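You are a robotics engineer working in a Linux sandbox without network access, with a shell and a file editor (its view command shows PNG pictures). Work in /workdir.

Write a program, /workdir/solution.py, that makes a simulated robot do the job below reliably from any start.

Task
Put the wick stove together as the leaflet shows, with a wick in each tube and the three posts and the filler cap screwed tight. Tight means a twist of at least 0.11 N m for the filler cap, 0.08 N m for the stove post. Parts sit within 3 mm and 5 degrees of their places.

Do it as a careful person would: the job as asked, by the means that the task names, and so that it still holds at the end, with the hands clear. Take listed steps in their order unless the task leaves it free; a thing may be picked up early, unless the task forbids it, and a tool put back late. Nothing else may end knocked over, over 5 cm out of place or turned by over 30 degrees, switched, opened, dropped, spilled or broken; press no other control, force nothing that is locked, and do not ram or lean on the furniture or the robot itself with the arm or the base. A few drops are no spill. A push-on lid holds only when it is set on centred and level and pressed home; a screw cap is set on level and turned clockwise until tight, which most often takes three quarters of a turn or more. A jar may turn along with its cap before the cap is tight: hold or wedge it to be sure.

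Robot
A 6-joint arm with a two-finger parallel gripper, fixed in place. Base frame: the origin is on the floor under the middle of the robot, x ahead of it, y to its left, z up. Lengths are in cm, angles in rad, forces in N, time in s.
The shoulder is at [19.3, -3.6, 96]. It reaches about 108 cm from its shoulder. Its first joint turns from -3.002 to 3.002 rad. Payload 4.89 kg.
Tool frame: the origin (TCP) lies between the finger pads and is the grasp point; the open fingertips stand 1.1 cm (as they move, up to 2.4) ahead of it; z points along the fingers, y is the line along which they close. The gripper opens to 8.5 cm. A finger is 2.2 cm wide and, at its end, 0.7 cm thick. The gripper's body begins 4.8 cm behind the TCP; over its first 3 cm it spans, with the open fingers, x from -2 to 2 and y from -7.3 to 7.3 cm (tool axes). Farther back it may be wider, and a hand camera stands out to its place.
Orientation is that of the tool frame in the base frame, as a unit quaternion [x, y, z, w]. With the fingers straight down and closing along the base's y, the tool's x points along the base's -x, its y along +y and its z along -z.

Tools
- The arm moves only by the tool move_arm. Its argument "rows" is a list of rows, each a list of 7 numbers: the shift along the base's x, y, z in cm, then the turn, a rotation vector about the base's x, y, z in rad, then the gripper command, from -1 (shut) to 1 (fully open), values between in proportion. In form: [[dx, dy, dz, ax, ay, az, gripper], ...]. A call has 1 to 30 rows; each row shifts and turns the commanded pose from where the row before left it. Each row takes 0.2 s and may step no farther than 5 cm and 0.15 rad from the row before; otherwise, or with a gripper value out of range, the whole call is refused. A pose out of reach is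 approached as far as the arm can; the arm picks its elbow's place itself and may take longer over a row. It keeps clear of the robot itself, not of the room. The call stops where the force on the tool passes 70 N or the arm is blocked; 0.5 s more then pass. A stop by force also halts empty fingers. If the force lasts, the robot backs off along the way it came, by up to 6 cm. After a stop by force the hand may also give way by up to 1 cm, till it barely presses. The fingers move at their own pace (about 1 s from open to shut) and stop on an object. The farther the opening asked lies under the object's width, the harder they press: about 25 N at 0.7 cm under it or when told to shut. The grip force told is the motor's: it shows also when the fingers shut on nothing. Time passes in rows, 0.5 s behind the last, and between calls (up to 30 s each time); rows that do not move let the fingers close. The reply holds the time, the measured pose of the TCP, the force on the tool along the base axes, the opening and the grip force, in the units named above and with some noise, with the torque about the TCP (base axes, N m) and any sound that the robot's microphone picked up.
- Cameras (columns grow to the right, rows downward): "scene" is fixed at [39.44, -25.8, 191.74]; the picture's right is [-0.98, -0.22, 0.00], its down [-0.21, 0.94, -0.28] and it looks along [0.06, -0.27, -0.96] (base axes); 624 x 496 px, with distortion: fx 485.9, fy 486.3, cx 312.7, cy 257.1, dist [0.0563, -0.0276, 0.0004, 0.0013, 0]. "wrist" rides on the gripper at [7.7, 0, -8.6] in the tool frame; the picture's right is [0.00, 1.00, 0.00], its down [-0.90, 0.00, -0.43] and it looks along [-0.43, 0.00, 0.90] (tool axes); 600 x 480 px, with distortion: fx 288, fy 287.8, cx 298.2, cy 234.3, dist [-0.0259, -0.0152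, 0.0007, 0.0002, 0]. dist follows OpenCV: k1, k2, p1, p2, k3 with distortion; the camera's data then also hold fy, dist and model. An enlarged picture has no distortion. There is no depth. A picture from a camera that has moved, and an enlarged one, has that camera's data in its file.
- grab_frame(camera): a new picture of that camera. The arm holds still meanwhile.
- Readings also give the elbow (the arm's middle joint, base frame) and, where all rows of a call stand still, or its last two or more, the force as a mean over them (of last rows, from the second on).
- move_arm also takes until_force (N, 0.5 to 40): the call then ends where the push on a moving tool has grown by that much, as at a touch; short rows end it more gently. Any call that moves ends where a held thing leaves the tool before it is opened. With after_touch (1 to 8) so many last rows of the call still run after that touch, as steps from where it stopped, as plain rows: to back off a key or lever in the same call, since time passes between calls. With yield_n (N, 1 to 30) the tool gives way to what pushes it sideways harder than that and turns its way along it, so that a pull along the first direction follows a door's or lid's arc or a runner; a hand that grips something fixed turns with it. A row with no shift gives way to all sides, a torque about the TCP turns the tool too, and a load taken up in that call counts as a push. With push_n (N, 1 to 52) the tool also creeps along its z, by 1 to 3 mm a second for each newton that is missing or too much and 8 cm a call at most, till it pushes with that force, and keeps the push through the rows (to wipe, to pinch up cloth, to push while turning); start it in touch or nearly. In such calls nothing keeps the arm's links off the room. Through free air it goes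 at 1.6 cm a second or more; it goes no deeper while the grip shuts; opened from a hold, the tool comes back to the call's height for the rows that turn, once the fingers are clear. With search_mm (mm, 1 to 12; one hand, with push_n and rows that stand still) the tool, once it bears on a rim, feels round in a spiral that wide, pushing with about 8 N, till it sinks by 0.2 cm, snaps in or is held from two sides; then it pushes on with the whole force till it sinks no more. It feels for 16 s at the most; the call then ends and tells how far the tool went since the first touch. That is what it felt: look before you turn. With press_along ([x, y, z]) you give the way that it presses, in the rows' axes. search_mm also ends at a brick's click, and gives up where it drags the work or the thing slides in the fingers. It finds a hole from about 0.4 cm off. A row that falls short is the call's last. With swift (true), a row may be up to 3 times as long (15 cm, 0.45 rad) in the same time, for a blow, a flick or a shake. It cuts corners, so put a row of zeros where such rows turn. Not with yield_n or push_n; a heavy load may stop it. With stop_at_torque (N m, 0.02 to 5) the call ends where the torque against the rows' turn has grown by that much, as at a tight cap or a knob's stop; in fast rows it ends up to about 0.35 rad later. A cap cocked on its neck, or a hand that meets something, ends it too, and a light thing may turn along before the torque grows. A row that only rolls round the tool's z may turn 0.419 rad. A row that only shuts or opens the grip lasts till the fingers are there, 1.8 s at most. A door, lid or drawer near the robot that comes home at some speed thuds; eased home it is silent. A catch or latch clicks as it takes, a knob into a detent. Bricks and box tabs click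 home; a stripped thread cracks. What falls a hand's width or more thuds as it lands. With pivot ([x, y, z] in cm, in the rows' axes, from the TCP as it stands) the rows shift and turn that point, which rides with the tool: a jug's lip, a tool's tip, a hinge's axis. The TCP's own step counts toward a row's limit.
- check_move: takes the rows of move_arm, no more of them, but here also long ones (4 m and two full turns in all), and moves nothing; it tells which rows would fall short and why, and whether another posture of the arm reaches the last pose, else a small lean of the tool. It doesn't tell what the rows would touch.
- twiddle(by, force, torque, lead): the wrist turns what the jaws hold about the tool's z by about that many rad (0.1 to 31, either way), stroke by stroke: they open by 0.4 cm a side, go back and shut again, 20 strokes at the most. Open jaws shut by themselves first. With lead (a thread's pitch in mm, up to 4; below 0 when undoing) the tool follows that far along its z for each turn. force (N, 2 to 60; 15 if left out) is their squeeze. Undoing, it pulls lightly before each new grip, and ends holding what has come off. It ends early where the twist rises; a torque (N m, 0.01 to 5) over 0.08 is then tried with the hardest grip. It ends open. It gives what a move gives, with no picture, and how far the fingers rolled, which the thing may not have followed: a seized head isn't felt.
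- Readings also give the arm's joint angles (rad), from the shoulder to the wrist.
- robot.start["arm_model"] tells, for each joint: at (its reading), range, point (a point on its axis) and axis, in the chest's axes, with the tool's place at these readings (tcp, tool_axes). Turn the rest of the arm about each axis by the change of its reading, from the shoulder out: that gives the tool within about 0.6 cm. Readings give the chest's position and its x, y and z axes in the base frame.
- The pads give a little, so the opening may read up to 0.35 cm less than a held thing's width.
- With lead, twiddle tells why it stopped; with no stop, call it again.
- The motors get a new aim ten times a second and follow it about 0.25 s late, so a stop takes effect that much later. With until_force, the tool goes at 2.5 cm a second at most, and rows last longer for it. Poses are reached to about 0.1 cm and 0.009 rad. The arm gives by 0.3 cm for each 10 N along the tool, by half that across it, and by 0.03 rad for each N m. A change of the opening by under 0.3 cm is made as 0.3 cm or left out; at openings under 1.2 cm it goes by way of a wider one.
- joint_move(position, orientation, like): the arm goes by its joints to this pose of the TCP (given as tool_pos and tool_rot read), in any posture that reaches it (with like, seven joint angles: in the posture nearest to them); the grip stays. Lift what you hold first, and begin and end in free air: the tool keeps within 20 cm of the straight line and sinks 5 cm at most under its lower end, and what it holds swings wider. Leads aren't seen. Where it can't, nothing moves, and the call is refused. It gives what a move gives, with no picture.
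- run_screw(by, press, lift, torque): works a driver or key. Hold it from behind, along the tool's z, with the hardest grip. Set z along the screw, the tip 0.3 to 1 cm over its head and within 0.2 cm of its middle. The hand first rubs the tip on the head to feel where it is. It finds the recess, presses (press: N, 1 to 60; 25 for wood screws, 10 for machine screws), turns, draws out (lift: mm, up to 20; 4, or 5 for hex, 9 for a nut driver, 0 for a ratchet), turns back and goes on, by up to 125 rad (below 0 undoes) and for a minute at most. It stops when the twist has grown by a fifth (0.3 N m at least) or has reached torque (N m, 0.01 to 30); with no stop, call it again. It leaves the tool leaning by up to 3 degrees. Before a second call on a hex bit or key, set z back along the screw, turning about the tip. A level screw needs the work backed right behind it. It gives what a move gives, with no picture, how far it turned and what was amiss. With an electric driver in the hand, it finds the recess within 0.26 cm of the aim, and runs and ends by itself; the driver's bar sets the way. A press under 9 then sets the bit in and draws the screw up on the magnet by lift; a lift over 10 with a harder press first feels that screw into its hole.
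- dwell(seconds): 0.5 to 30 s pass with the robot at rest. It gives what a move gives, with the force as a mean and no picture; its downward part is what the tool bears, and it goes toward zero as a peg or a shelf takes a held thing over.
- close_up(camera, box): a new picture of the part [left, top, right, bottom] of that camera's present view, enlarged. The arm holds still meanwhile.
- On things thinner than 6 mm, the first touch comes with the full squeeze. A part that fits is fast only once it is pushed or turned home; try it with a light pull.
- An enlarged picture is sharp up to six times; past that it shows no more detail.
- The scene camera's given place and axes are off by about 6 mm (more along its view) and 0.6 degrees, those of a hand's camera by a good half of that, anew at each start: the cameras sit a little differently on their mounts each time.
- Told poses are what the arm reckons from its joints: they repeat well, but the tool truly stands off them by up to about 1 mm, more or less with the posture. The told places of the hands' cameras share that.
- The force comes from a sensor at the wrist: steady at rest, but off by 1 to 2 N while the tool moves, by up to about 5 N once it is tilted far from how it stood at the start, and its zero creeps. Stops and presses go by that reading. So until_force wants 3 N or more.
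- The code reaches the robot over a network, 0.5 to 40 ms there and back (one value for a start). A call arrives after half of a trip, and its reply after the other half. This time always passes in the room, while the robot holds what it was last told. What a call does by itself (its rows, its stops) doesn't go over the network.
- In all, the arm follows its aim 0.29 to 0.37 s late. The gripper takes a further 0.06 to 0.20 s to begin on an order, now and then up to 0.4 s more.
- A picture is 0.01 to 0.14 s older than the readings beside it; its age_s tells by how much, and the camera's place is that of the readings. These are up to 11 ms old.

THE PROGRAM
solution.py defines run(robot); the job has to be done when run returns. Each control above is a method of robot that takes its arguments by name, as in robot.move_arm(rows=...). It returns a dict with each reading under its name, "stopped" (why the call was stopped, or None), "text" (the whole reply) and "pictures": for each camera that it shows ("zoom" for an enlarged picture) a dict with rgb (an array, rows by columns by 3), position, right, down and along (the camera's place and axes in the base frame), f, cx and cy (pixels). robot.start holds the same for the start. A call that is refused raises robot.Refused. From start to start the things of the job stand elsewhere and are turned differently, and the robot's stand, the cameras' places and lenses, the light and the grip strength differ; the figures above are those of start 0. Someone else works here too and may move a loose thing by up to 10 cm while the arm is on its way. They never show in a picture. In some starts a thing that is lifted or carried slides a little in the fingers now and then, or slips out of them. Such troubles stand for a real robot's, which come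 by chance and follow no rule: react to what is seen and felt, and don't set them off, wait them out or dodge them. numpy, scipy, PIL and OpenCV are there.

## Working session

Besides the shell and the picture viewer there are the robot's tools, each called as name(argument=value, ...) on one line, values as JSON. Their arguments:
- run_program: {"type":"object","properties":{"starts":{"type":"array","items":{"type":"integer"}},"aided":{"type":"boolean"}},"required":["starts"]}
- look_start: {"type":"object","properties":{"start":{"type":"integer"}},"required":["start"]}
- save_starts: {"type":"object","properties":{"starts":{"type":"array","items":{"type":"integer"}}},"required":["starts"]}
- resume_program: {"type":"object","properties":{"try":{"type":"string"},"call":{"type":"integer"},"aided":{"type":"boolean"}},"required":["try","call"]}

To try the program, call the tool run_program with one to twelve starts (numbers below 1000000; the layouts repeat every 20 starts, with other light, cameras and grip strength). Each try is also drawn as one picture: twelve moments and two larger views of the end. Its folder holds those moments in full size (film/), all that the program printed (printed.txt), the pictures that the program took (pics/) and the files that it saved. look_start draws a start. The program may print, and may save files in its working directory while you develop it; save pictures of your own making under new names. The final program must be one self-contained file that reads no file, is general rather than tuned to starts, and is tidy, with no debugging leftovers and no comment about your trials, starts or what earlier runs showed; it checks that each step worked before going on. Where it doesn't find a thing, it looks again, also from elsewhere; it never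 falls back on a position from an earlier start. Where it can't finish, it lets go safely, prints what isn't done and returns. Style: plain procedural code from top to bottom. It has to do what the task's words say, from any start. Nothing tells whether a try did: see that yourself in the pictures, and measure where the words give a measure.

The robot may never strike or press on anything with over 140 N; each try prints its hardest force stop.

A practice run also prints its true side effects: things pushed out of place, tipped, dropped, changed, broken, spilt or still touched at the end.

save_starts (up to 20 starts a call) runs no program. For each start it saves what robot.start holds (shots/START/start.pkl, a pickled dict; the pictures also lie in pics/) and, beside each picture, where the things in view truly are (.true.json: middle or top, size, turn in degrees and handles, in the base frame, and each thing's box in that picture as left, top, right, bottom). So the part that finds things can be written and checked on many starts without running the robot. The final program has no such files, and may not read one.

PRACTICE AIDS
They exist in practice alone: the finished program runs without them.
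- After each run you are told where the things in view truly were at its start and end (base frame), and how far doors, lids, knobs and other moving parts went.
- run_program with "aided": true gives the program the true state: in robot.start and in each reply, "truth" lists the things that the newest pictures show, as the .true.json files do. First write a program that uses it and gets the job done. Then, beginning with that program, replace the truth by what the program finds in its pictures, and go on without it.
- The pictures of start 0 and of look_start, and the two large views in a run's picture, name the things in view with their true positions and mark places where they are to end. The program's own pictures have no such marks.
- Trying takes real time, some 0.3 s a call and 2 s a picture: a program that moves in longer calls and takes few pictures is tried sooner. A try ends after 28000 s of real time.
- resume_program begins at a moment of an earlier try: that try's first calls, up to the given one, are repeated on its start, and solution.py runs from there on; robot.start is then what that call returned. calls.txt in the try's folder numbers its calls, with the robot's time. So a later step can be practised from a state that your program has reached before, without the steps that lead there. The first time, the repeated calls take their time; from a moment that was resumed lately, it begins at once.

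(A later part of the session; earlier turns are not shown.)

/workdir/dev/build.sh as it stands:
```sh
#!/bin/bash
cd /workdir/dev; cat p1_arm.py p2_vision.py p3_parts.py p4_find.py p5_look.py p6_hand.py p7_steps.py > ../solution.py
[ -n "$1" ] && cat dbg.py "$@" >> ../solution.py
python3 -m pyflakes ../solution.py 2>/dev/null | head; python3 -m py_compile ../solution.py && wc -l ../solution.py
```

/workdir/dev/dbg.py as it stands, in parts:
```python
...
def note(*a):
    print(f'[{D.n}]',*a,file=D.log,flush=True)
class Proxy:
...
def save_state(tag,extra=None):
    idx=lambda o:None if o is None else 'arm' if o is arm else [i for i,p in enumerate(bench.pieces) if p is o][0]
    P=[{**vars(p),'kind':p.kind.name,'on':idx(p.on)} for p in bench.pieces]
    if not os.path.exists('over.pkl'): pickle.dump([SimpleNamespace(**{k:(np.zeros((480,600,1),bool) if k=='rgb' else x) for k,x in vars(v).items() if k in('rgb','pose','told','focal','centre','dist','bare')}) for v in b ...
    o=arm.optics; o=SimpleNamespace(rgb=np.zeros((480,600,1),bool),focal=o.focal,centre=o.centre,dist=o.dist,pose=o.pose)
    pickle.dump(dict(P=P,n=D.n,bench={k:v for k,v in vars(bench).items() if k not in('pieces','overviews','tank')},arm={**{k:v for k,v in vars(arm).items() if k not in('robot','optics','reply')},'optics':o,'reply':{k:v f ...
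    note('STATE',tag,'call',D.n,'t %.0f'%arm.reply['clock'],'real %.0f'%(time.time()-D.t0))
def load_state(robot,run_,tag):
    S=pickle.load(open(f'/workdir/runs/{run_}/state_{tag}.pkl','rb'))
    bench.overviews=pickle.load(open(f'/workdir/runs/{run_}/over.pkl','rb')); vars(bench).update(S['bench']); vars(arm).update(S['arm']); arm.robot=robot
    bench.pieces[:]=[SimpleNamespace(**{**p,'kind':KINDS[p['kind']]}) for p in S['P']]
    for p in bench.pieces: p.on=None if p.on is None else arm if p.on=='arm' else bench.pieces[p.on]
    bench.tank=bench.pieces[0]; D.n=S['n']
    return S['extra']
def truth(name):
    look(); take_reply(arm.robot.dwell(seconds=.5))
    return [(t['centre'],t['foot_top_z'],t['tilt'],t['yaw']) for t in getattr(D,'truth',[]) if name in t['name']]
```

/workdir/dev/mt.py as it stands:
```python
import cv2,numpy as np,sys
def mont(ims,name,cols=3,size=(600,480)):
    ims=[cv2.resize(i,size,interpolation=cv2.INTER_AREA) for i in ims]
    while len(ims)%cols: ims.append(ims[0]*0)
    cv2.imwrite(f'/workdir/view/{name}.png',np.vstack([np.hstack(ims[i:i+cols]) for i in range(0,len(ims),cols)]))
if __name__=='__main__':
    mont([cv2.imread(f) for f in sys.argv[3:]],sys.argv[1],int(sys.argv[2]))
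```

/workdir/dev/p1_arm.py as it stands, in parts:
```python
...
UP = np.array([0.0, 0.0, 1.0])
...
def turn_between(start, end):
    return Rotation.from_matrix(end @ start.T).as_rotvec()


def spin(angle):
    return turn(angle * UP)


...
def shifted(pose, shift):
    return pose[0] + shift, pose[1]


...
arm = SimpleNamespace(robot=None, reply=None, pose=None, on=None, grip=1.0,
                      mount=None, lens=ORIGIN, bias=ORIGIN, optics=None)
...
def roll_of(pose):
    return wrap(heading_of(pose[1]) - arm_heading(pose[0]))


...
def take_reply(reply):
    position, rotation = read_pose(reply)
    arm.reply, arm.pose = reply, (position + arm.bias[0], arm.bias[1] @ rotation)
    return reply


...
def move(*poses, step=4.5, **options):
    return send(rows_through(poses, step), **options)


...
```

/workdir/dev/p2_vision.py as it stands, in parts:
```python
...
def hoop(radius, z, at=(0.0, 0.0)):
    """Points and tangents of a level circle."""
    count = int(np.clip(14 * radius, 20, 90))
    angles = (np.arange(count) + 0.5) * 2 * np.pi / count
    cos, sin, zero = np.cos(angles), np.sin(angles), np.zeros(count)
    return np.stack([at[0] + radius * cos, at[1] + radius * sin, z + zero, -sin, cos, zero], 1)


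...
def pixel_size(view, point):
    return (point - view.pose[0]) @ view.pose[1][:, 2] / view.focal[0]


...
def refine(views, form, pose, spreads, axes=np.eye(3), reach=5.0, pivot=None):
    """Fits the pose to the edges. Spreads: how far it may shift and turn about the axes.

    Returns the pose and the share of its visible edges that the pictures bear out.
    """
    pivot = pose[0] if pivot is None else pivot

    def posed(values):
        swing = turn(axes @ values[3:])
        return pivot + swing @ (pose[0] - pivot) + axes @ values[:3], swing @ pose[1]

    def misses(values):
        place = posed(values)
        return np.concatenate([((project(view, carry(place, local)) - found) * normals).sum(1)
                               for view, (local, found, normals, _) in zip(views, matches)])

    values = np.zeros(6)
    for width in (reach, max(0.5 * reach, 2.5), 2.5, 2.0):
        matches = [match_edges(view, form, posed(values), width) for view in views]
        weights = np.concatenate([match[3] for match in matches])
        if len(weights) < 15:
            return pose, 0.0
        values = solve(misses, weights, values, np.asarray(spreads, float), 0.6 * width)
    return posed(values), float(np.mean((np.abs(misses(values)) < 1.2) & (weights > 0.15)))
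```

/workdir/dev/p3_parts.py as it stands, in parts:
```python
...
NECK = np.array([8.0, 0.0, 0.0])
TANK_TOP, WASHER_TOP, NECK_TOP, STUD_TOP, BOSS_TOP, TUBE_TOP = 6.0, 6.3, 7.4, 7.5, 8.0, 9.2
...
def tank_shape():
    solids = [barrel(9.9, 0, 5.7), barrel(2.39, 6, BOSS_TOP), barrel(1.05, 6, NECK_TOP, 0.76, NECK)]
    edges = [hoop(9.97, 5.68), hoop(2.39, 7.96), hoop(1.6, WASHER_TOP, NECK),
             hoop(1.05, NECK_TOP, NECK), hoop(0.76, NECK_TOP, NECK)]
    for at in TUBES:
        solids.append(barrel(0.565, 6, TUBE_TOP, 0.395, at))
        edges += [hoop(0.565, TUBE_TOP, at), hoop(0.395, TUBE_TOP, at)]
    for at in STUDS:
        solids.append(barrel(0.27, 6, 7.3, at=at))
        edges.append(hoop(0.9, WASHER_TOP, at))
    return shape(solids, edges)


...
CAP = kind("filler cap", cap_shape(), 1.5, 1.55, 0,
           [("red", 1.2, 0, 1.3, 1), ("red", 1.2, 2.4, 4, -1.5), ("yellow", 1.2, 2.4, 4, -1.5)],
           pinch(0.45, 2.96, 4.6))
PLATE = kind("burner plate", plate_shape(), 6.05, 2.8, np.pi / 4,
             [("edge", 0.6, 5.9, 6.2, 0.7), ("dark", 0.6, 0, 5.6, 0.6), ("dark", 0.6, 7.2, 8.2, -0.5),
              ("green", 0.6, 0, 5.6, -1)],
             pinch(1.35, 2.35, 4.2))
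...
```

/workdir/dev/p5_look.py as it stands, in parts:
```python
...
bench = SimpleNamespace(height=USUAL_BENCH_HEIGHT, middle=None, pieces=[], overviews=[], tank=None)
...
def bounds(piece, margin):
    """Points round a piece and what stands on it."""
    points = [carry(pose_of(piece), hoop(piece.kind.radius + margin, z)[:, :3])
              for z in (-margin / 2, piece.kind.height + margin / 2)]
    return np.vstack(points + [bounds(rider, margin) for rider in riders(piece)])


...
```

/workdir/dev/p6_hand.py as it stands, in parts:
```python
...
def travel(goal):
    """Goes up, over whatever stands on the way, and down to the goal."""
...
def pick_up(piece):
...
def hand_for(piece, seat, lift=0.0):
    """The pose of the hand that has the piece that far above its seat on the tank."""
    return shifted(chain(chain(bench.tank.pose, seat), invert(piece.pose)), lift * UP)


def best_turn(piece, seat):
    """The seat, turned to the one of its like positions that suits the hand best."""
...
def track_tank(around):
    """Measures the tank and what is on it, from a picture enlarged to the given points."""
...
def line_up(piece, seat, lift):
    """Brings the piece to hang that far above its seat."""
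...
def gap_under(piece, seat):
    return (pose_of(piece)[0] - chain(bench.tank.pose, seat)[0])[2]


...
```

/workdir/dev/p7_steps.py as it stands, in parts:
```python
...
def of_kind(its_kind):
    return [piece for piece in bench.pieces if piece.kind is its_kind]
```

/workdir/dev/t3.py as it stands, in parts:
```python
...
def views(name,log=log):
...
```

```bash
cd /workdir; cut -c1-260 runs/010_start2/log.txt; ls runs/010_start2/fits | wc -l; python3 dev/mt.py f 4 $(ls runs/010_start2/fits/* | tail -12)
```

```text
[0] mount [ 7.57  -0.012 -8.46 ]
[7]   fit#1 fit_standing tank q=0.65 n=1677 [ 56.9   -50.711  73.   ] d [0.006 0.077 0.   ] [ 0.     0.    -0.001] tilt 0.000
[7]   fit#2 fit_standing tank q=0.20 n=1110 [ 40.114 -80.453  73.   ] d [ 0.221 -0.022  0.   ] [0.    0.    0.012] tilt 0.000
[13]   fit#3 fit_standing tank q=1.00 n=565 [ 57.11  -50.822  73.   ] d [0.043 0.055 0.   ] [ 0.     0.    -0.002] tilt 0.000
[13]   fit#4 calibrate tank q=1.00 n=565 [ 57.09  -50.826  72.945] d [-0.02  -0.003 -0.055] [-0.     0.003 -0.   ] tilt 0.003
[17]   fit#5 fit_standing tank q=0.86 n=559 [ 57.234 -51.089  73.   ] d [ 0.    -0.044  0.   ] [ 0.     0.    -0.003] tilt 0.000
[17]   fit#6 calibrate tank q=0.96 n=559 [ 57.264 -51.03   72.836] d [ 0.03   0.059 -0.164] [-0.     0.001  0.001] tilt 0.001
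[22]   fit#7 fit_standing tank q=0.70 n=556 [ 56.904 -50.93   73.   ] d [ 0.003 -0.053  0.   ] [ 0.     0.    -0.003] tilt 0.000
[22]   fit#8 calibrate tank q=0.91 n=555 [ 57.105 -50.926  72.744] d [ 0.202  0.004 -0.256] [-0.001  0.001  0.   ] tilt 0.001
[27]   fit#9 fit_standing tank q=0.88 n=563 [ 57.094 -50.713  73.   ] d [ 0.027 -0.003  0.   ] [ 0.     0.    -0.002] tilt 0.000
[27]   fit#10 calibrate tank q=0.98 n=563 [ 57.116 -50.766  72.862] d [ 0.022 -0.053 -0.138] [-0.001  0.002 -0.001] tilt 0.003
[30]   fit#11 fit_standing tank q=0.64 n=543 [ 57.241 -50.467  73.   ] d [0.008 0.077 0.   ] [ 0.     0.    -0.001] tilt 0.000
[30]   fit#12 calibrate tank q=0.85 n=543 [ 57.213 -50.702  72.803] d [-0.028 -0.235 -0.197] [-0.003  0.002 -0.001] tilt 0.004
[35]   fit#13 fit_standing tank q=0.92 n=558 [ 57.476 -50.676  73.   ] d [0.075 0.035 0.   ] [ 0.     0.    -0.002] tilt 0.000
[35]   fit#14 calibrate tank q=0.98 n=558 [ 57.413 -50.69   72.884] d [-0.063 -0.015 -0.116] [ 0.     0.002 -0.   ] tilt 0.002
[38]   fit#15 fit_standing tank q=0.99 n=565 [ 57.298 -50.674  73.   ] d [0.064 0.037 0.   ] [ 0.     0.    -0.002] tilt 0.000
[38]   fit#16 calibrate tank q=1.00 n=565 [ 57.275 -50.669  72.906] d [-0.023  0.005 -0.094] [ 0.001  0.002 -0.   ] tilt 0.003
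[41]   fit#17 fit_standing tank q=0.96 n=563 [ 57.153 -50.712  73.   ] d [-0.081 -0.001  0.   ] [ 0.     0.    -0.002] tilt 0.000
[41]   fit#18 calibrate tank q=1.00 n=563 [ 57.136 -50.726  72.886] d [-0.016 -0.014 -0.114] [ 0.     0.003 -0.   ] tilt 0.003
[41]   fit#19 fit_standing filler cap q=0.98 n=84 [ 36.799 -44.516  72.79 ] d [0.007 0.107 0.   ] [0. 0. 0.] tilt 0.000
[41]   fit#20 fit_standing flame spreader q=0.86 n=223 [ 24.907 -78.805  72.79 ] d [0.116 0.032 0.   ] [0. 0. 0.] tilt 0.000
[41]   fit#21 fit_standing flame spreader q=0.28 n=193 [103.193 -10.223  72.79 ] d [-0.098  0.043  0.   ] [0. 0. 0.] tilt 0.000
[41]   fit#22 fit_standing green jacket q=0.84 n=557 [ 43.143 -79.742  72.79 ] d [ 0.137 -0.119  0.   ] [0. 0. 0.] tilt 0.000
[41]   fit#23 fit_standing green jacket q=0.43 n=173 [ 99.87  -45.906  72.79 ] d [0.079 0.074 0.   ] [0. 0. 0.] tilt 0.000
[41]   fit#24 fit_standing pan ring q=0.77 n=959 [ 88.729 -28.119  72.79 ] d [-0.063 -0.067  0.   ] [ 0.     0.    -0.012] tilt 0.000
[41]   fit#25 fit_standing pan ring q=0.38 n=451 [ 17.276 -98.409  72.79 ] d [ 0.199 -0.143  0.   ] [0.    0.    0.009] tilt 0.000
[41]   fit#26 fit_standing burner plate q=0.64 n=1764 [ 78.61  -43.757  72.79 ] d [0.105 0.08  0.   ] [0.    0.    0.029] tilt 0.000
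[41]   fit#27 fit_standing burner plate q=0.27 n=1299 [ 46.999 -70.617  72.79 ] d [-0.221 -0.066  0.   ] [ 0.     0.    -0.051] tilt 0.000
[41]   fit#28 fit_standing burner plate q=0.22 n=1438 [82.018 -8.879 72.79 ] d [-0.131  0.101  0.   ] [ 0.     0.    -0.002] tilt 0.000
[41]   fit#29 fit_standing burner plate q=0.33 n=1125 [ 23.165 -98.053  72.79 ] d [-0.269 -0.216  0.   ] [0.    0.    0.029] tilt 0.000
[41]   fit#30 fit_standing middle chimney q=0.65 n=480 [ 47.297 -66.219  72.79 ] d [ 0.005 -0.096  0.   ] [0. 0. 0.] tilt 0.000
[41]   fit#31 fit_standing middle chimney q=0.30 n=423 [ 76.739 -41.275  72.79 ] d [-0.124 -0.081  0.   ] [0. 0. 0.] tilt 0.000
[41]   fit#32 fit_standing middle chimney q=0.26 n=342 [ 23.962 -91.184  72.79 ] d [-0.115  0.153  0.   ] [0. 0. 0.] tilt 0.000
[41]   fit#33 fit_standing middle chimney q=0.21 n=678 [ 75.456 -61.976  72.79 ] d [-0.121  0.004  0.   ] [0. 0. 0.] tilt 0.000
[41]   fit#34 fit_standing narrow chimney q=0.67 n=329 [ 80.55  -10.838  72.79 ] d [-0.027 -0.001  0.   ] [0. 0. 0.] tilt 0.000
[41]   fit#35 fit_standing narrow chimney q=0.57 n=159 [112.592 -72.384  72.79 ] d [0.015 0.239 0.   ] [0. 0. 0.] tilt 0.000
[41]   fit#36 fit_standing narrow chimney q=0.34 n=472 [ 78.799 -64.111  72.79 ] d [-0.278  0.011  0.   ] [0. 0. 0.] tilt 0.000
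[41]   fit#37 fit_standing wick block q=0.72 n=1356 [ 64.888 -25.633  72.79 ] d [ 0.096 -0.081  0.   ] [ 0.     0.    -0.017] tilt 0.000
[41]   fit#38 fit_standing wick block q=0.31 n=1385 [ 30.937 -64.906  72.79 ] d [0.217 0.003 0.   ] [ 0.     0.    -0.047] tilt 0.000
[41]   fit#39 fit_standing wick block q=0.47 n=650 [ 15.162 -96.566  72.79 ] d [-0.13   0.271  0.   ] [ 0.     0.    -0.029] tilt 0.000
[41]   fit#40 fit_standing post block q=0.65 n=1015 [ 29.238 -64.889  72.79 ] d [-0.053  0.019  0.   ] [0.    0.    0.027] tilt 0.000
[41]   fit#41 fit_standing post block q=0.43 n=351 [ 14.139 -95.428  72.79 ] d [ 0.061 -0.162  0.   ] [ 0.     0.    -0.002] tilt 0.000
[41]   fit#42 fit_standing post block q=0.34 n=538 [  21.147 -102.598   72.79 ] d [-0.216  0.024  0.   ] [ 0.     0.    -0.038] tilt 0.000
[41] mount [ 7.69  -0.005 -8.657] lens [0.041 0.071 0.135] [-0.002  0.002  0.   ] bias [ 0.085 -0.007 -0.206] h 72.78992636001574
[41] tank (array([ 57.291, -50.837,  72.79 ]), np.float64(129.10332481669997))
[41] filler cap (array([ 36.799, -44.516,  72.79 ]), np.float64(0.0))
[41] flame spreader (array([ 24.907, -78.805,  72.79 ]), np.float64(0.0))
[41] green jacket (array([ 43.143, -79.742,  72.79 ]), np.float64(0.0))
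[41] pan ring (array([ 88.729, -28.119,  72.79 ]), np.float64(34.788083395069634))
[41] burner plate (array([ 78.61 , -43.757,  72.79 ]), np.float64(15.133703453895329))
[41] middle chimney (array([ 47.297, -66.219,  72.79 ]), np.float64(0.0))
[41] narrow chimney (array([ 80.55 , -10.838,  72.79 ]), np.float64(0.0))
[41] wick block (array([ 64.888, -25.633,  72.79 ]), np.float64(47.23408597428733))
[41] post block (array([ 29.238, -64.889,  72.79 ]), np.float64(48.37357735892041))
[41] STATE survey call 41 t 49 real 47
[45]   fit#43 fit_standing filler cap q=0.55 n=42 [ 36.899 -44.491  72.79 ] d [-0.049  0.025  0.   ] [0. 0. 0.] tilt 0.000
[47]   move_arm {'until_force': 6} 9 z 75.91 F [-0.1, -0.4, 0.5] T [0.05, -0.01, 0.0] w 4.64 
[52]   fit#44 check_hold filler cap q=0.51 n=40 [ 36.874 -44.465  72.803] d [ 0.044 -0.013  0.003] [-0.003 -0.006 -0.   ] tilt 0.006
[52]   fit#45 check_hold filler cap q=0.53 n=41 [ 36.921 -44.514  72.736] d [-0.002 -0.003 -0.03 ] [-0.004 -0.006 -0.   ] tilt 0.025
[58]   fit#46 check_hold filler cap q=0.60 n=35 [ 52.245 -44.65   84.173] d [ 0.044 -0.019 -0.034] [0.002 0.008 0.   ] tilt 0.011
[59]   fit#47 track_tank tank q=0.74 n=77 [ 57.305 -50.825  72.78 ] d [ 0.014  0.012 -0.01 ] [0.    0.    0.001] tilt 0.000
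[61]   fit#48 check_hold filler cap q=0.71 n=34 [ 52.197 -44.54   80.887] d [ 0.019  0.002 -0.038] [0.001 0.    0.   ] tilt 0.007
[62]   fit#49 track_tank tank q=0.50 n=28 [ 57.312 -50.816  72.78 ] d [ 0.007  0.009 -0.   ] [0.    0.    0.001] tilt 0.000
[62] STATE cap call 62 t 78 real 68
[64]   move_arm {'until_force': 4} 16 z 82.63 F [-0.2, 0.1, 0.7] T [0.02, -0.01, 0.0] w 2.96 stopped in row 9: the force on the tool changed by as much as was asked; the commanded pose now lies on the row's line, as far along as the tool got
[65]   dwell {'seconds': 0.5} 0 z 82.63 F [-0.3, -0.4, 0.8] T [0.05, -0.04, 0.0] w 2.96 mean force: [-0.25, -0.3, 0.61]
[65] gap 0.6092137352137854 (array([-0.3, -0.4,  0.8]), array([ 0.05, -0.04,  0.  ]))
[65] STATE cap2 call 65 t 82 real 71
49
```

View /workdir/view/f.png

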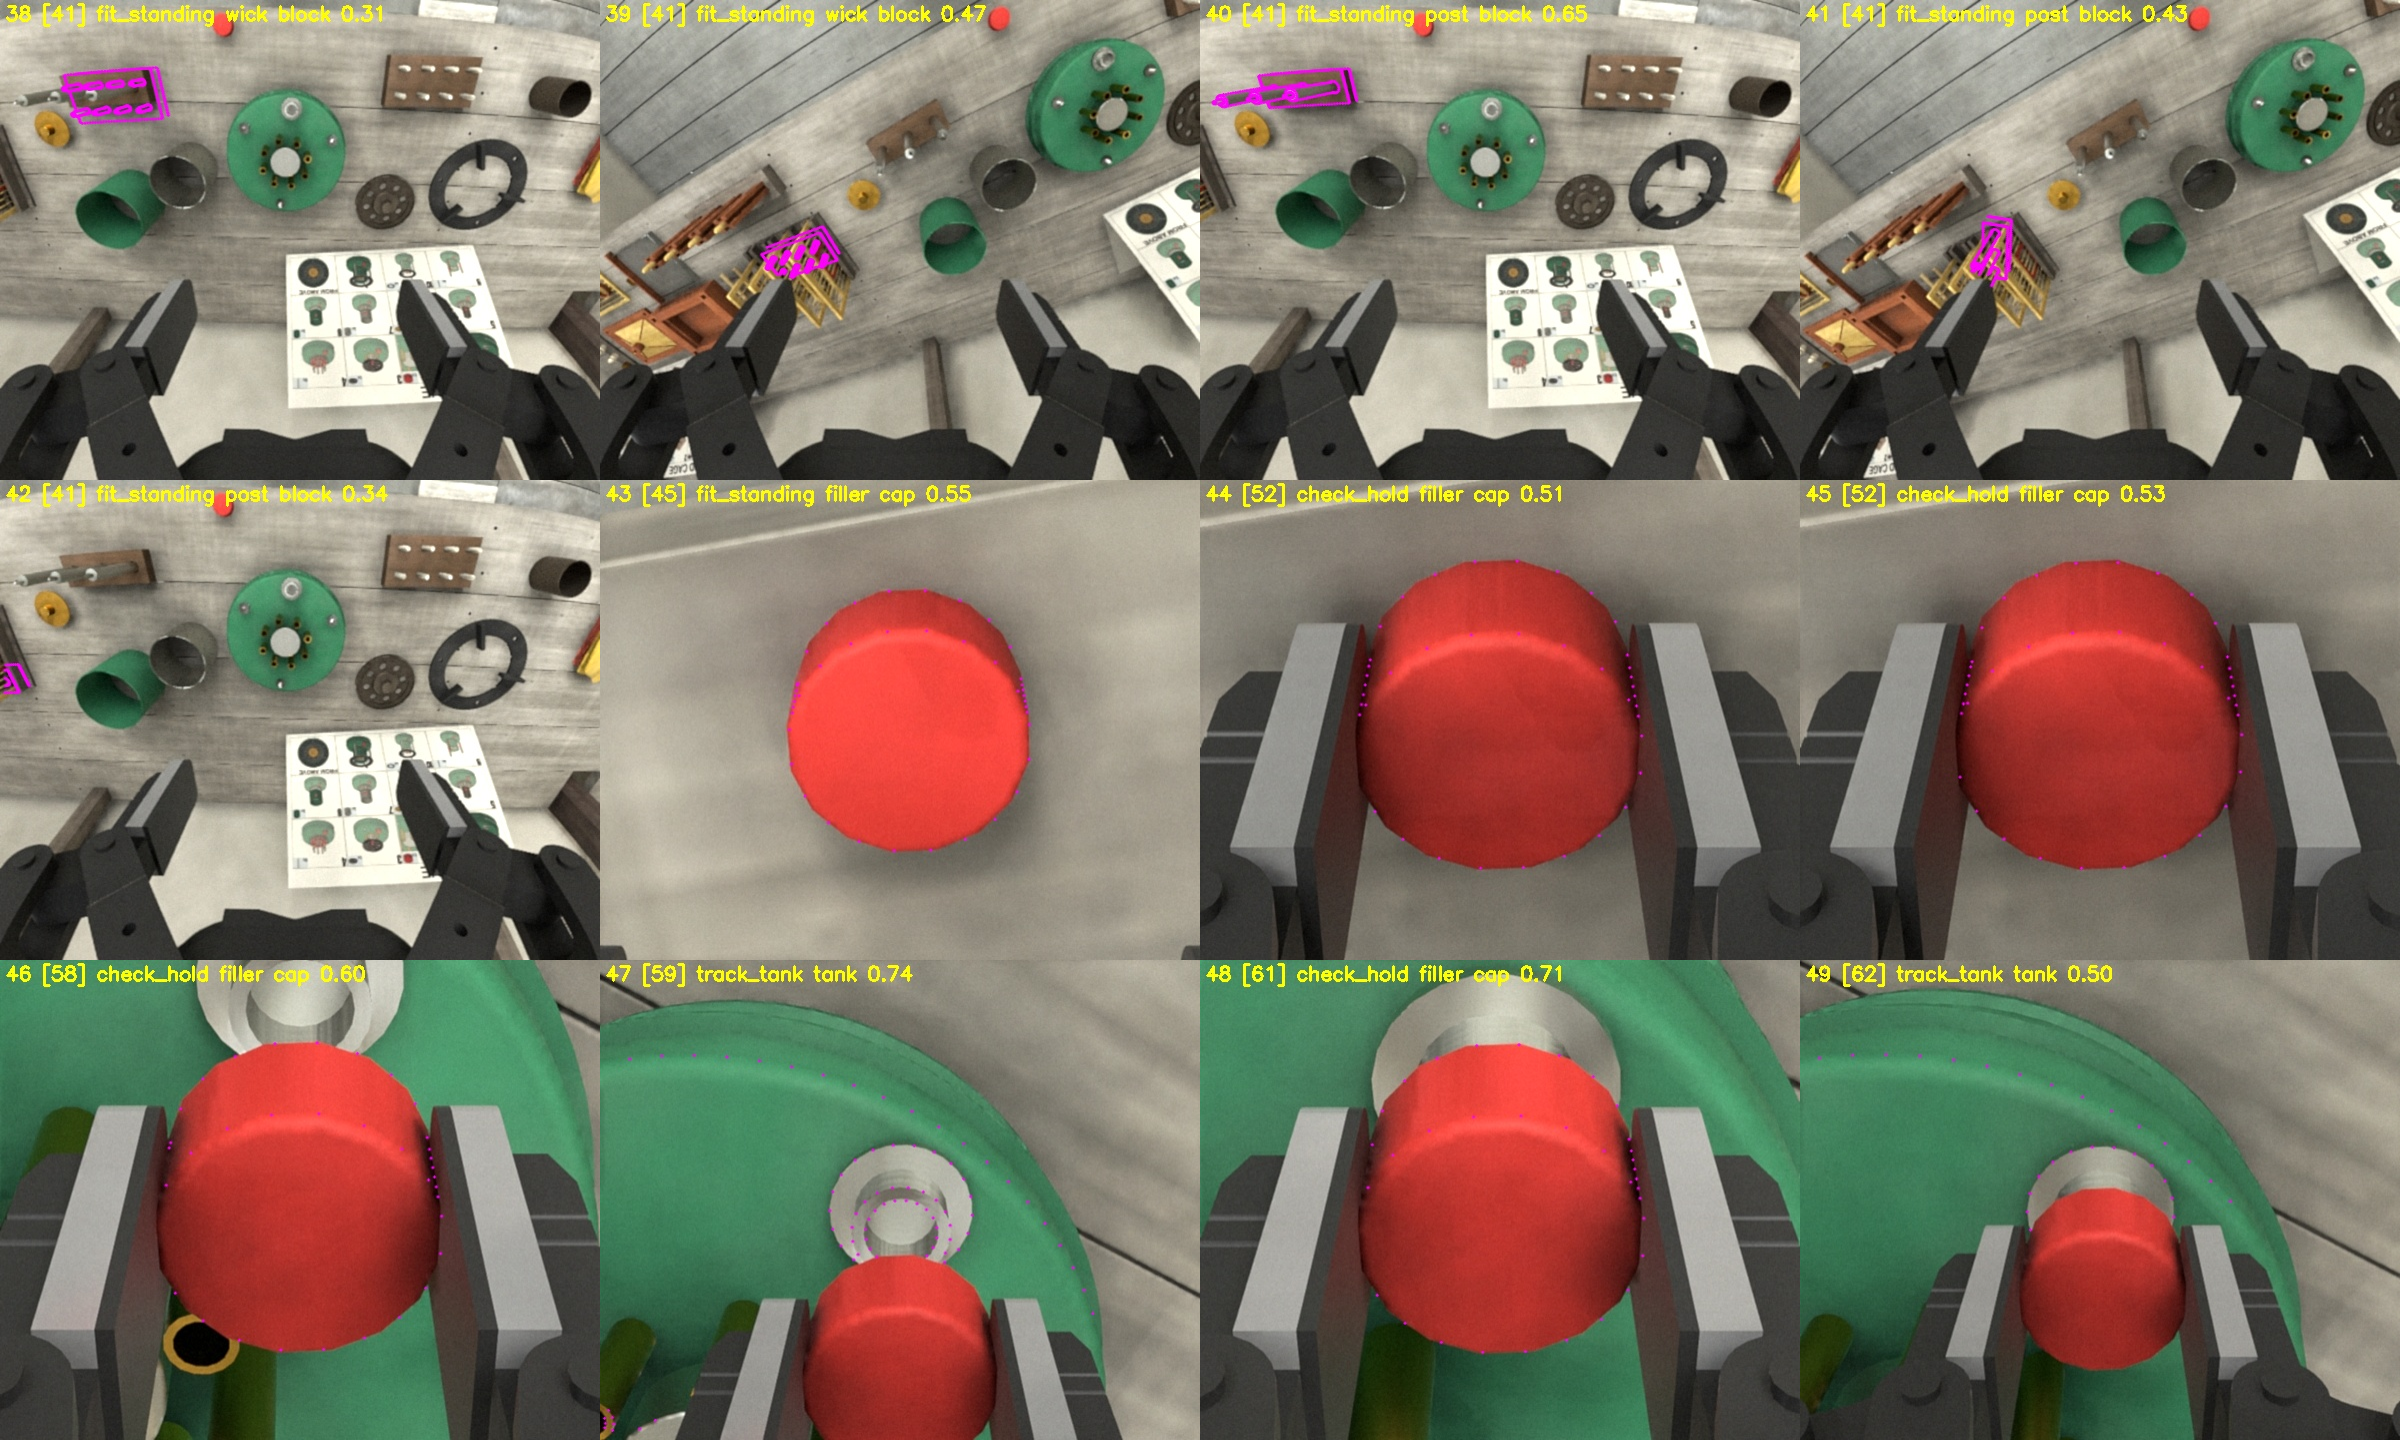

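```bash
cd /workdir/dev; python3 - <<'E'
s=open('p3_parts.py').read()
s=s.replace("edges = [hoop(9.97, 5.68), hoop(2.39, 7.96), hoop(1.6, WASHER_TOP, NECK),\n             hoop(1.05,","edges = [hoop(2.39, 7.96), hoop(1.6, WASHER_TOP, NECK),\n             hoop(1.05,")
open('p3_parts.py','w').write(s)
s=open('p2_vision.py').read()
s=s.replace("count = int(np.clip(14 * radius, 20, 90))","count = int(np.clip(30 * radius, 20, 100))")
s=s.replace('''    for width in (reach, max(0.5 * reach, 2.5), 2.5, 2.0):''','''    close = max(1.2, 0.025 / pixel_size(views[0], pose[0]))
    for width in (reach * close / 1.2, 2.5 * close, 2 * close, 1.7 * close):''')
s=s.replace("(np.abs(misses(values)) < 1.2) & (weights > 0.15)","(np.abs(misses(values)) < close) & (weights > 0.15)")
open('p2_vision.py','w').write(s)
E
cat > e2.py <<'E'
def run(robot):
    robot=Proxy(robot); seat=load_state(robot,'010_start2','cap2'); cap=of_kind(CAP)[0]
    for k in range(5):
        r=take_reply(robot.twiddle(by=2.0,force=20,torque=0.2,lead=3)); note(r['text'],arm.pose[0],roll_of(arm.pose)); note(truth('cap'),truth('tank'))
E
./build.sh e2.py
```

```text
1132 ../solution.py
```

resume_program(try="010_start2", call=65, aided=true)

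```text
start 2: the program ran to its end; ended at 183 s after 25 calls; force stops 0; side effects: none; picture: runs/011_start2/film.png
truly, at the start (base frame, cm): stove tank middle [57.3, -50.7, 77.6], turned -141.0 degrees; burner plate middle [78.7, -43.6, 74.4], turned -142.0 degrees; stiff wick middle [67.2, -20.4, 76.3], turned -133.0 degrees; stiff wick middle [64.7, -23.0, 76.3], turned -133.0 degrees; stiff wick middle [62.3, -25.6, 76.3], turned -133.0 degrees; stiff wick middle [59.8, -28.3, 76.3], turned -133.0 degrees; stiff wick middle [70.0, -23.0, 76.3], turned -133.0 degrees; stiff wick middle [67.5, -25.6, 76.3], turned -133.0 degrees; stiff wick middle [65.0, -28.2, 76.3], turned -133.0 degrees; stiff wick middle [62.6, -30.9, 76.3], turned -133.0 degrees; narrow chimney middle [80.5, -10.7, 76.5], turned -70.0 degrees; middle chimney middle [47.4, -66.0, 77.4], turned -132.0 degrees; green jacket middle [43.2, -79.6, 78.3], turned 44.0 degrees; flame spreader middle [25.0, -78.7, 74.5], turned -124.0 degrees; pan ring middle [88.7, -27.9, 74.2], turned -115.0 degrees; filler cap middle [36.9, -44.4, 73.8], turned -64.0 degrees
truly, at the end (base frame, cm): stove tank middle [57.3, -50.8, 77.6], turned -141.0 degrees; burner plate middle [78.7, -43.6, 74.4], turned -142.0 degrees; stiff wick middle [67.2, -20.4, 76.3], turned -133.0 degrees; stiff wick middle [64.7, -23.0, 76.3], turned -133.0 degrees; stiff wick middle [62.3, -25.6, 76.3], turned -133.0 degrees; stiff wick middle [59.8, -28.3, 76.3], turned -133.0 degrees; stiff wick middle [70.0, -23.0, 76.3], turned -133.0 degrees; stiff wick middle [67.5, -25.6, 76.3], turned -133.0 degrees; stiff wick middle [65.0, -28.2, 76.3], turned -133.0 degrees; stiff wick middle [62.6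, -30.9, 76.3], turned -133.0 degrees; narrow chimney middle [80.5, -10.7, 76.5], turned -70.0 degrees; middle chimney middle [47.4, -66.0, 77.4], turned -132.0 degrees; green jacket middle [43.2, -79.6, 78.3], turned 44.0 degrees; flame spreader middle [25.0, -78.7, 74.5], turned -124.0 degrees; pan ring middle [88.7, -27.9, 74.2], turned -115.0 degrees; filler cap middle [52.2, -44.6, 80.2], turned 124.0 degrees
```

```bash
cd /workdir; ls runs | tail -1; cut -c1-460 runs/011*/log.txt | grep -v -e dwell -e '^clock' -e '^tool' -e '^ft_' -e '^wrist' -e '^width' -e '^finger' -e '^joint' -e '^elbow' -e '^chest'; tail -5 runs/011*/calls.txt
```

```text
011_start2
[66]   twiddle {'by': 2.0, 'force': 20, 'torque': 0.2, 'lead': 3} 0 z 82.53 F [-0.4, -0.5, 0.0] T [0.07, -0.05, 0.01] w 4.49 mean force: [-0.34, -0.3, 0.13] fingers rolled: 2.007 strokes: 2
[66] clock: 90.0
mean force: [-0.34, -0.3, 0.13]
strokes: 2 [ 52.276 -44.668  82.309] -1.3053690436481298
[70] [([52.2, -44.6, 80.6], [79.8, 81.4], 0, -138.0)] [([57.3, -50.8, 77.6], [73.0, 82.2], 0, -141.0)]
[71]   twiddle {'by': 2.0, 'force': 20, 'torque': 0.2, 'lead': 3} 0 z 82.49 F [-0.2, -0.2, -0.2] T [0.01, -0.03, -0.01] w 4.44 mean force: [-0.16, -0.14, -0.29] fingers rolled: 2.007 strokes: 2
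[71] clock: 107.1
mean force: [-0.16, -0.14, -0.29]
strokes: 2 [ 52.288 -44.725  82.3  ] -2.247396876219232
[75] [([52.2, -44.6, 80.5], [79.7, 81.3], 0, 108.0)] [([57.3, -50.8, 77.6], [73.0, 82.2], 0, -141.0)]
[76]   twiddle {'by': 2.0, 'force': 20, 'torque': 0.2, 'lead': 3} 0 z 82.40 F [-0.2, -0.6, 0.3] T [0.09, -0.02, -0.01] w 4.49 mean force: [-0.2, -0.54, 0.42] fingers rolled: 2.007 strokes: 2
[76] clock: 131.7
mean force: [-0.2, -0.54, 0.42]
strokes: 2 [ 52.291 -44.71   82.209] -2.1394550415801348
[80] [([52.2, -44.6, 80.4], [79.6, 81.2], 0, -6.0)] [([57.3, -50.8, 77.6], [73.0, 82.2], 0, -141.0)]
[81]   twiddle {'by': 2.0, 'force': 20, 'torque': 0.2, 'lead': 3} 0 z 82.36 F [-0.3, -0.1, 0.1] T [0.01, -0.04, -0.01] w 4.52 mean force: [-0.46, -0.22, -0.05] fingers rolled: 2.007 strokes: 3
[81] clock: 156.3
mean force: [-0.46, -0.22, -0.05]
strokes: 3 [ 52.255 -44.712  82.184] -2.0268342104798265
[85] [([52.2, -44.6, 80.3], [79.5, 81.1], 0, -121.0)] [([57.3, -50.8, 77.6], [73.0, 82.2], 0, -141.0)]
[86]   twiddle {'by': 2.0, 'force': 20, 'torque': 0.2, 'lead': 3} 0 z 82.35 F [-0.4, -0.7, -0.1] T [0.11, -0.06, -0.01] w 4.56 mean force: [-0.48, -0.39, -0.17] fingers rolled: 2.007 strokes: 3
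[86] clock: 180.9
mean force: [-0.48, -0.39, -0.17]
strokes: 3 [ 52.233 -44.711  82.174] -1.9146015335166944
[90] [([52.2, -44.6, 80.2], [79.4, 81.0], 0, 124.0)] [([57.3, -50.8, 77.6], [73.0, 82.2], 0, -141.0)]
86 180.9 s twiddle
87 180.9 s grab_frame
88 182.0 s dwell
89 182.0 s grab_frame
90 183.1 s dwell
```

```bash
cd /workdir/dev; cat > e2.py <<'E'
def run(robot):
    robot=Proxy(robot); seat=load_state(robot,'010_start2','cap2'); cap=of_kind(CAP)[0]
    for k in range(3):
        t0=time.time(); r=take_reply(robot.twiddle(by=16.0,force=20,torque=0.2,lead=3)); note(arm.pose[0],roll_of(arm.pose),r['clock'],time.time()-t0,list(r.keys())); note(truth('cap'),truth('tank'))
E
./build.sh e2.py
```

```text
1132 ../solution.py
```

resume_program(try="010_start2", call=65, aided=true)

```text
start 2: the program ran to its end; ended at 165 s after 15 calls; force stops 0; side effects: none; picture: runs/012_start2/film.png
truly, at the start (base frame, cm): stove tank middle [57.3, -50.7, 77.6], turned -141.0 degrees; burner plate middle [78.7, -43.6, 74.4], turned -142.0 degrees; stiff wick middle [67.2, -20.4, 76.3], turned -133.0 degrees; stiff wick middle [64.7, -23.0, 76.3], turned -133.0 degrees; stiff wick middle [62.3, -25.6, 76.3], turned -133.0 degrees; stiff wick middle [59.8, -28.3, 76.3], turned -133.0 degrees; stiff wick middle [70.0, -23.0, 76.3], turned -133.0 degrees; stiff wick middle [67.5, -25.6, 76.3], turned -133.0 degrees; stiff wick middle [65.0, -28.2, 76.3], turned -133.0 degrees; stiff wick middle [62.6, -30.9, 76.3], turned -133.0 degrees; narrow chimney middle [80.5, -10.7, 76.5], turned -70.0 degrees; middle chimney middle [47.4, -66.0, 77.4], turned -132.0 degrees; green jacket middle [43.2, -79.6, 78.3], turned 44.0 degrees; flame spreader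 middle [25.0, -78.7, 74.5], turned -124.0 degrees; pan ring middle [88.7, -27.9, 74.2], turned -115.0 degrees; filler cap middle [36.9, -44.4, 73.8], turned -64.0 degrees
truly, at the end (base frame, cm): stove tank middle [57.3, -50.8, 77.6], turned -141.0 degrees; burner plate middle [78.7, -43.6, 74.4], turned -142.0 degrees; stiff wick middle [67.2, -20.4, 76.3], turned -133.0 degrees; stiff wick middle [64.7, -23.0, 76.3], turned -133.0 degrees; stiff wick middle [62.3, -25.6, 76.3], turned -133.0 degrees; stiff wick middle [59.8, -28.3, 76.3], turned -133.0 degrees; stiff wick middle [70.0, -23.0, 76.3], turned -133.0 degrees; stiff wick middle [67.5, -25.6, 76.3], turned -133.0 degrees; stiff wick middle [65.0, -28.2, 76.3], turned -133.0 degrees; stiff wick middle [62.6, -30.9, 76.3], turned -133.0 degrees; narrow chimney middle [80.5, -10.7, 76.5], turned -70.0 degrees; middle chimney middle [47.4, -66.0, 77.4], turned -132.0 degrees; green jacket middle [43.2, -79.6, 78.3], turned 44.0 degrees; flame spreader middle [25.0, -78.7, 74.5], turned -124.0 degrees; pan ring middle [88.7, -27.9, 74.2], turned -115.0 degrees; filler cap middle [52.2, -44.6, 80.1], turned -22.0 degrees
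```

```bash
cd /workdir; cut -c1-560 runs/012*/log.txt | grep -v -e dwell
```

```text
[66]   twiddle {'by': 16.0, 'force': 20, 'torque': 0.2, 'lead': 3} 0 z 82.18 F [-0.2, -0.6, -0.2] T [0.08, -0.02, 0.0] w 4.52 mean force: [-0.2, -0.47, -0.29] fingers rolled: 11.816 strokes: 6 stopped: the twist at the wrist rose to the torque asked for
[66] [ 52.316 -44.628  81.959] -1.5717232053948729 132.3 51.30406618118286 ['stopped', 'text', 'clock', 'tool_pos', 'tool_rot', 'ft_force', 'mean force', 'wrist_torque', 'width', 'finger_force', 'joint angles', 'elbow', 'chest position', 'chest axes', 'fingers rolled', 'strokes', 'truth', 'pictures']
[70] [([52.2, -44.6, 80.1], [79.3, 80.9], 0, -23.0)] [([57.3, -50.8, 77.6], [73.0, 82.2], 0, -141.0)]
[71]   twiddle {'by': 16.0, 'force': 20, 'torque': 0.2, 'lead': 3} 0 z 82.19 F [0.0, -0.2, 0.0] T [0.03, 0.0, -0.01] w 4.49 mean force: [0.07, -0.29, -0.02] fingers rolled: 0.017 strokes: 2 stopped: the twist at the wrist rose to the torque asked for
[71] [ 52.331 -44.655  81.99 ] -1.7027563481642387 147.4 11.339319944381714 ['stopped', 'text', 'clock', 'tool_pos', 'tool_rot', 'ft_force', 'mean force', 'wrist_torque', 'width', 'finger_force', 'joint angles', 'elbow', 'chest position', 'chest axes', 'fingers rolled', 'strokes', 'truth', 'pictures']
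[75] [([52.2, -44.6, 80.1], [79.3, 80.9], 0, -23.0)] [([57.3, -50.8, 77.6], [73.0, 82.2], 0, -141.0)]
[76]   twiddle {'by': 16.0, 'force': 20, 'torque': 0.2, 'lead': 3} 0 z 82.22 F [-0.2, -0.4, -0.4] T [0.05, -0.03, -0.01] w 4.52 mean force: [-0.39, -0.31, -0.12] fingers rolled: 0.157 strokes: 2 stopped: the twist at the wrist rose to the torque asked for
[76] [ 52.322 -44.654  82.035] -1.9141702578320305 162.4 10.484718561172485 ['stopped', 'text', 'clock', 'tool_pos', 'tool_rot', 'ft_force', 'mean force', 'wrist_torque', 'width', 'finger_force', 'joint angles', 'elbow', 'chest position', 'chest axes', 'fingers rolled', 'strokes', 'truth', 'pictures']
[80] [([52.2, -44.6, 80.1], [79.3, 80.9], 0, -22.0)] [([57.3, -50.8, 77.6], [73.0, 82.2], 0, -141.0)]
```

```bash
cd /workdir/dev
cat > e3.py <<'E'
def lower(piece,seat,entry,off=0):
    move(shifted(hand_for(piece,seat,entry+.3),off),step=.5); note('miss',hand_for(piece,seat,entry+.3)[0]-arm.pose[0],turn_between(arm.pose[1],hand_for(piece,seat)[1]))
    move(shifted(hand_for(piece,seat,-.3),off),step=.1,until_force=4); note('gap',gap_under(piece,seat),'miss',hand_for(piece,seat)[0]-arm.pose[0],turn_between(arm.pose[1],hand_for(piece,seat)[1]))
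def run(robot):
    robot=Proxy(robot); seat=load_state(robot,'010_start2','cap2'); cap=of_kind(CAP)[0]
    take_reply(robot.twiddle(by=16.0,force=20,torque=0.17,lead=3))
    cap.on,cap.pose=bench.tank,seat; arm.grip=2*arm.reply['width']/8.5-1
    move(shifted(arm.pose,8*UP)); track_tank(bounds(bench.tank,0))
    save_state('capdone')
    p=of_kind(PLATE)[0]; pick_up(p)
    seat=best_turn(p,(BOSS_TOP*UP,spin(np.pi/8)))
    travel(hand_for(p,seat,6)); line_up(p,seat,6); line_up(p,seat,2.0)
    save_state('plate',seat)
    lower(p,seat,1.2); save_state('plate2',seat); note(truth('plate'))
E
./build.sh e3.py
cat > lg.sh <<'E'
#!/bin/bash
# usage: lg.sh run-prefix [tail-n]
cd /workdir/runs; for d in $1*; do echo "== $d"; cut -c1-${3:-230} $d/log.txt | tail -${2:-60}; done
E
chmod +x lg.sh
```

```text
1142 ../solution.py
```

resume_program(try="010_start2", call=65, aided=true)

```text
start 2: the program ran to its end; ended at 162 s after 25 calls; force stops 0; side effects: stove plate is still touched; picture: runs/013_start2/film.png
truly, at the start (base frame, cm): stove tank middle [57.3, -50.7, 77.6], turned -141.0 degrees; burner plate middle [78.7, -43.6, 74.4], turned -142.0 degrees; stiff wick middle [67.2, -20.4, 76.3], turned -133.0 degrees; stiff wick middle [64.7, -23.0, 76.3], turned -133.0 degrees; stiff wick middle [62.3, -25.6, 76.3], turned -133.0 degrees; stiff wick middle [59.8, -28.3, 76.3], turned -133.0 degrees; stiff wick middle [70.0, -23.0, 76.3], turned -133.0 degrees; stiff wick middle [67.5, -25.6, 76.3], turned -133.0 degrees; stiff wick middle [65.0, -28.2, 76.3], turned -133.0 degrees; stiff wick middle [62.6, -30.9, 76.3], turned -133.0 degrees; narrow chimney middle [80.5, -10.7, 76.5], turned -70.0 degrees; middle chimney middle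 [47.4, -66.0, 77.4], turned -132.0 degrees; green jacket middle [43.2, -79.6, 78.3], turned 44.0 degrees; flame spreader middle [25.0, -78.7, 74.5], turned -124.0 degrees; pan ring middle [88.7, -27.9, 74.2], turned -115.0 degrees; filler cap middle [36.9, -44.4, 73.8], turned -64.0 degrees
truly, at the end (base frame, cm): stove tank middle [57.3, -50.8, 77.6], turned -141.0 degrees; burner plate middle [57.2, -50.8, 82.4], turned 84.0 degrees; stiff wick middle [67.2, -20.4, 76.3], turned -133.0 degrees; stiff wick middle [64.7, -23.0, 76.3], turned -133.0 degrees; stiff wick middle [62.3, -25.6, 76.3], turned -133.0 degrees; stiff wick middle [59.8, -28.3, 76.3], turned -133.0 degrees; stiff wick middle [70.0, -23.0, 76.3], turned -133.0 degrees; stiff wick middle [67.5, -25.6, 76.3], turned -133.0 degrees; stiff wick middle [65.0, -28.2, 76.3], turned -133.0 degrees; stiff wick middle [62.6, -30.9, 76.3], turned -133.0 degrees; narrow chimney middle [80.5, -10.7, 76.5], turned -70.0 degrees; middle chimney middle [47.4, -66.0, 77.4], turned -132.0 degrees; green jacket middle [43.2, -79.6, 78.3], turned 44.0 degrees; flame spreader middle [25.0, -78.7, 74.5], turned -124.0 degrees; pan ring middle [88.7, -27.9, 74.2], turned -115.0 degrees; filler cap middle [52.2, -44.6, 80.1], turned -24.0 degrees
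```

```bash
cd /workdir; dev/lg.sh 013; python3 dev/mt.py f 4 $(ls runs/013*/fits/* | tail -8)
```

```text
== 013_start2
[66]   twiddle {'by': 16.0, 'force': 20, 'torque': 0.17, 'lead': 3} 0 z 82.13 F [0.1, -0.4, -0.4] T [0.06, 0.03, -0.01] w 4.49 mean force: [-0.03, -0.33, -0.23] fingers rolled: 11.816 strokes: 6 stopped: the twist at the wrist ros
[68]   fit#1 track_tank tank q=0.97 n=555 [ 57.273 -50.84   72.781] d [-0.039 -0.025  0.001] [0.    0.    0.003] tilt 0.000
[68] STATE capdone call 68 t 133 real 48
[72]   fit#2 fit_standing burner plate q=0.91 n=964 [ 78.691 -43.738  72.79 ] d [-0.07   0.019  0.   ] [0.   0.   0.01] tilt 0.000
[74]   move_arm {'until_force': 6} 9 z 76.73 F [0.0, -0.1, 0.3] T [0.01, 0.01, 0.0] w 4.2 
[76]   fit#3 check_hold burner plate q=0.87 n=685 [ 78.682 -43.799  72.762] d [-0.055 -0.035  0.006] [ 0.001 -0.002 -0.   ] tilt 0.002
[82]   fit#4 check_hold burner plate q=0.89 n=686 [ 57.301 -50.836  86.818] d [ 0.007  0.008 -0.003] [-0.001 -0.    -0.   ] tilt 0.006
[83]   fit#5 track_tank tank q=1.00 n=54 [ 57.267 -50.879  72.778] d [-0.007 -0.039 -0.003] [ 0.     0.    -0.001] tilt 0.000
[85]   fit#6 check_hold burner plate q=0.92 n=686 [ 57.308 -50.926  82.817] d [ 0.    -0.003 -0.003] [-0.     0.001  0.   ] tilt 0.003
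[86]   fit#7 track_tank tank q=0.95 n=88 [ 57.272 -50.835  72.788] d [0.006 0.044 0.01 ] [ 0.  0. -0.] tilt 0.000
[86] STATE plate call 86 t 155 real 66
[87] miss [ 0.021 -0.071  0.069] [ 0.003  0.002 -0.002]
[88]   move_arm {'until_force': 4} 18 z 84.69 F [0.0, -1.1, 0.1] T [0.11, 0.01, 0.01] w 2.36 stopped in row 18: the force on the tool changed by as much as was asked; the commanded pose now lies on the row's line, as far along as 
[88] gap -0.029186379141279417 miss [ 0.041 -0.031  0.029] [ 0.002 -0.006  0.006]
[88] STATE plate2 call 88 t 160 real 71
[90]   dwell {'seconds': 0.5} 0 z 84.69 F [0.4, -0.3, -0.4] T [0.04, 0.03, 0.01] w 2.36 mean force: [-0.05, -0.64, -0.11]
[90] [([57.2, -50.8, 82.4], [81.0, 83.8], 0, 84.0)]
```

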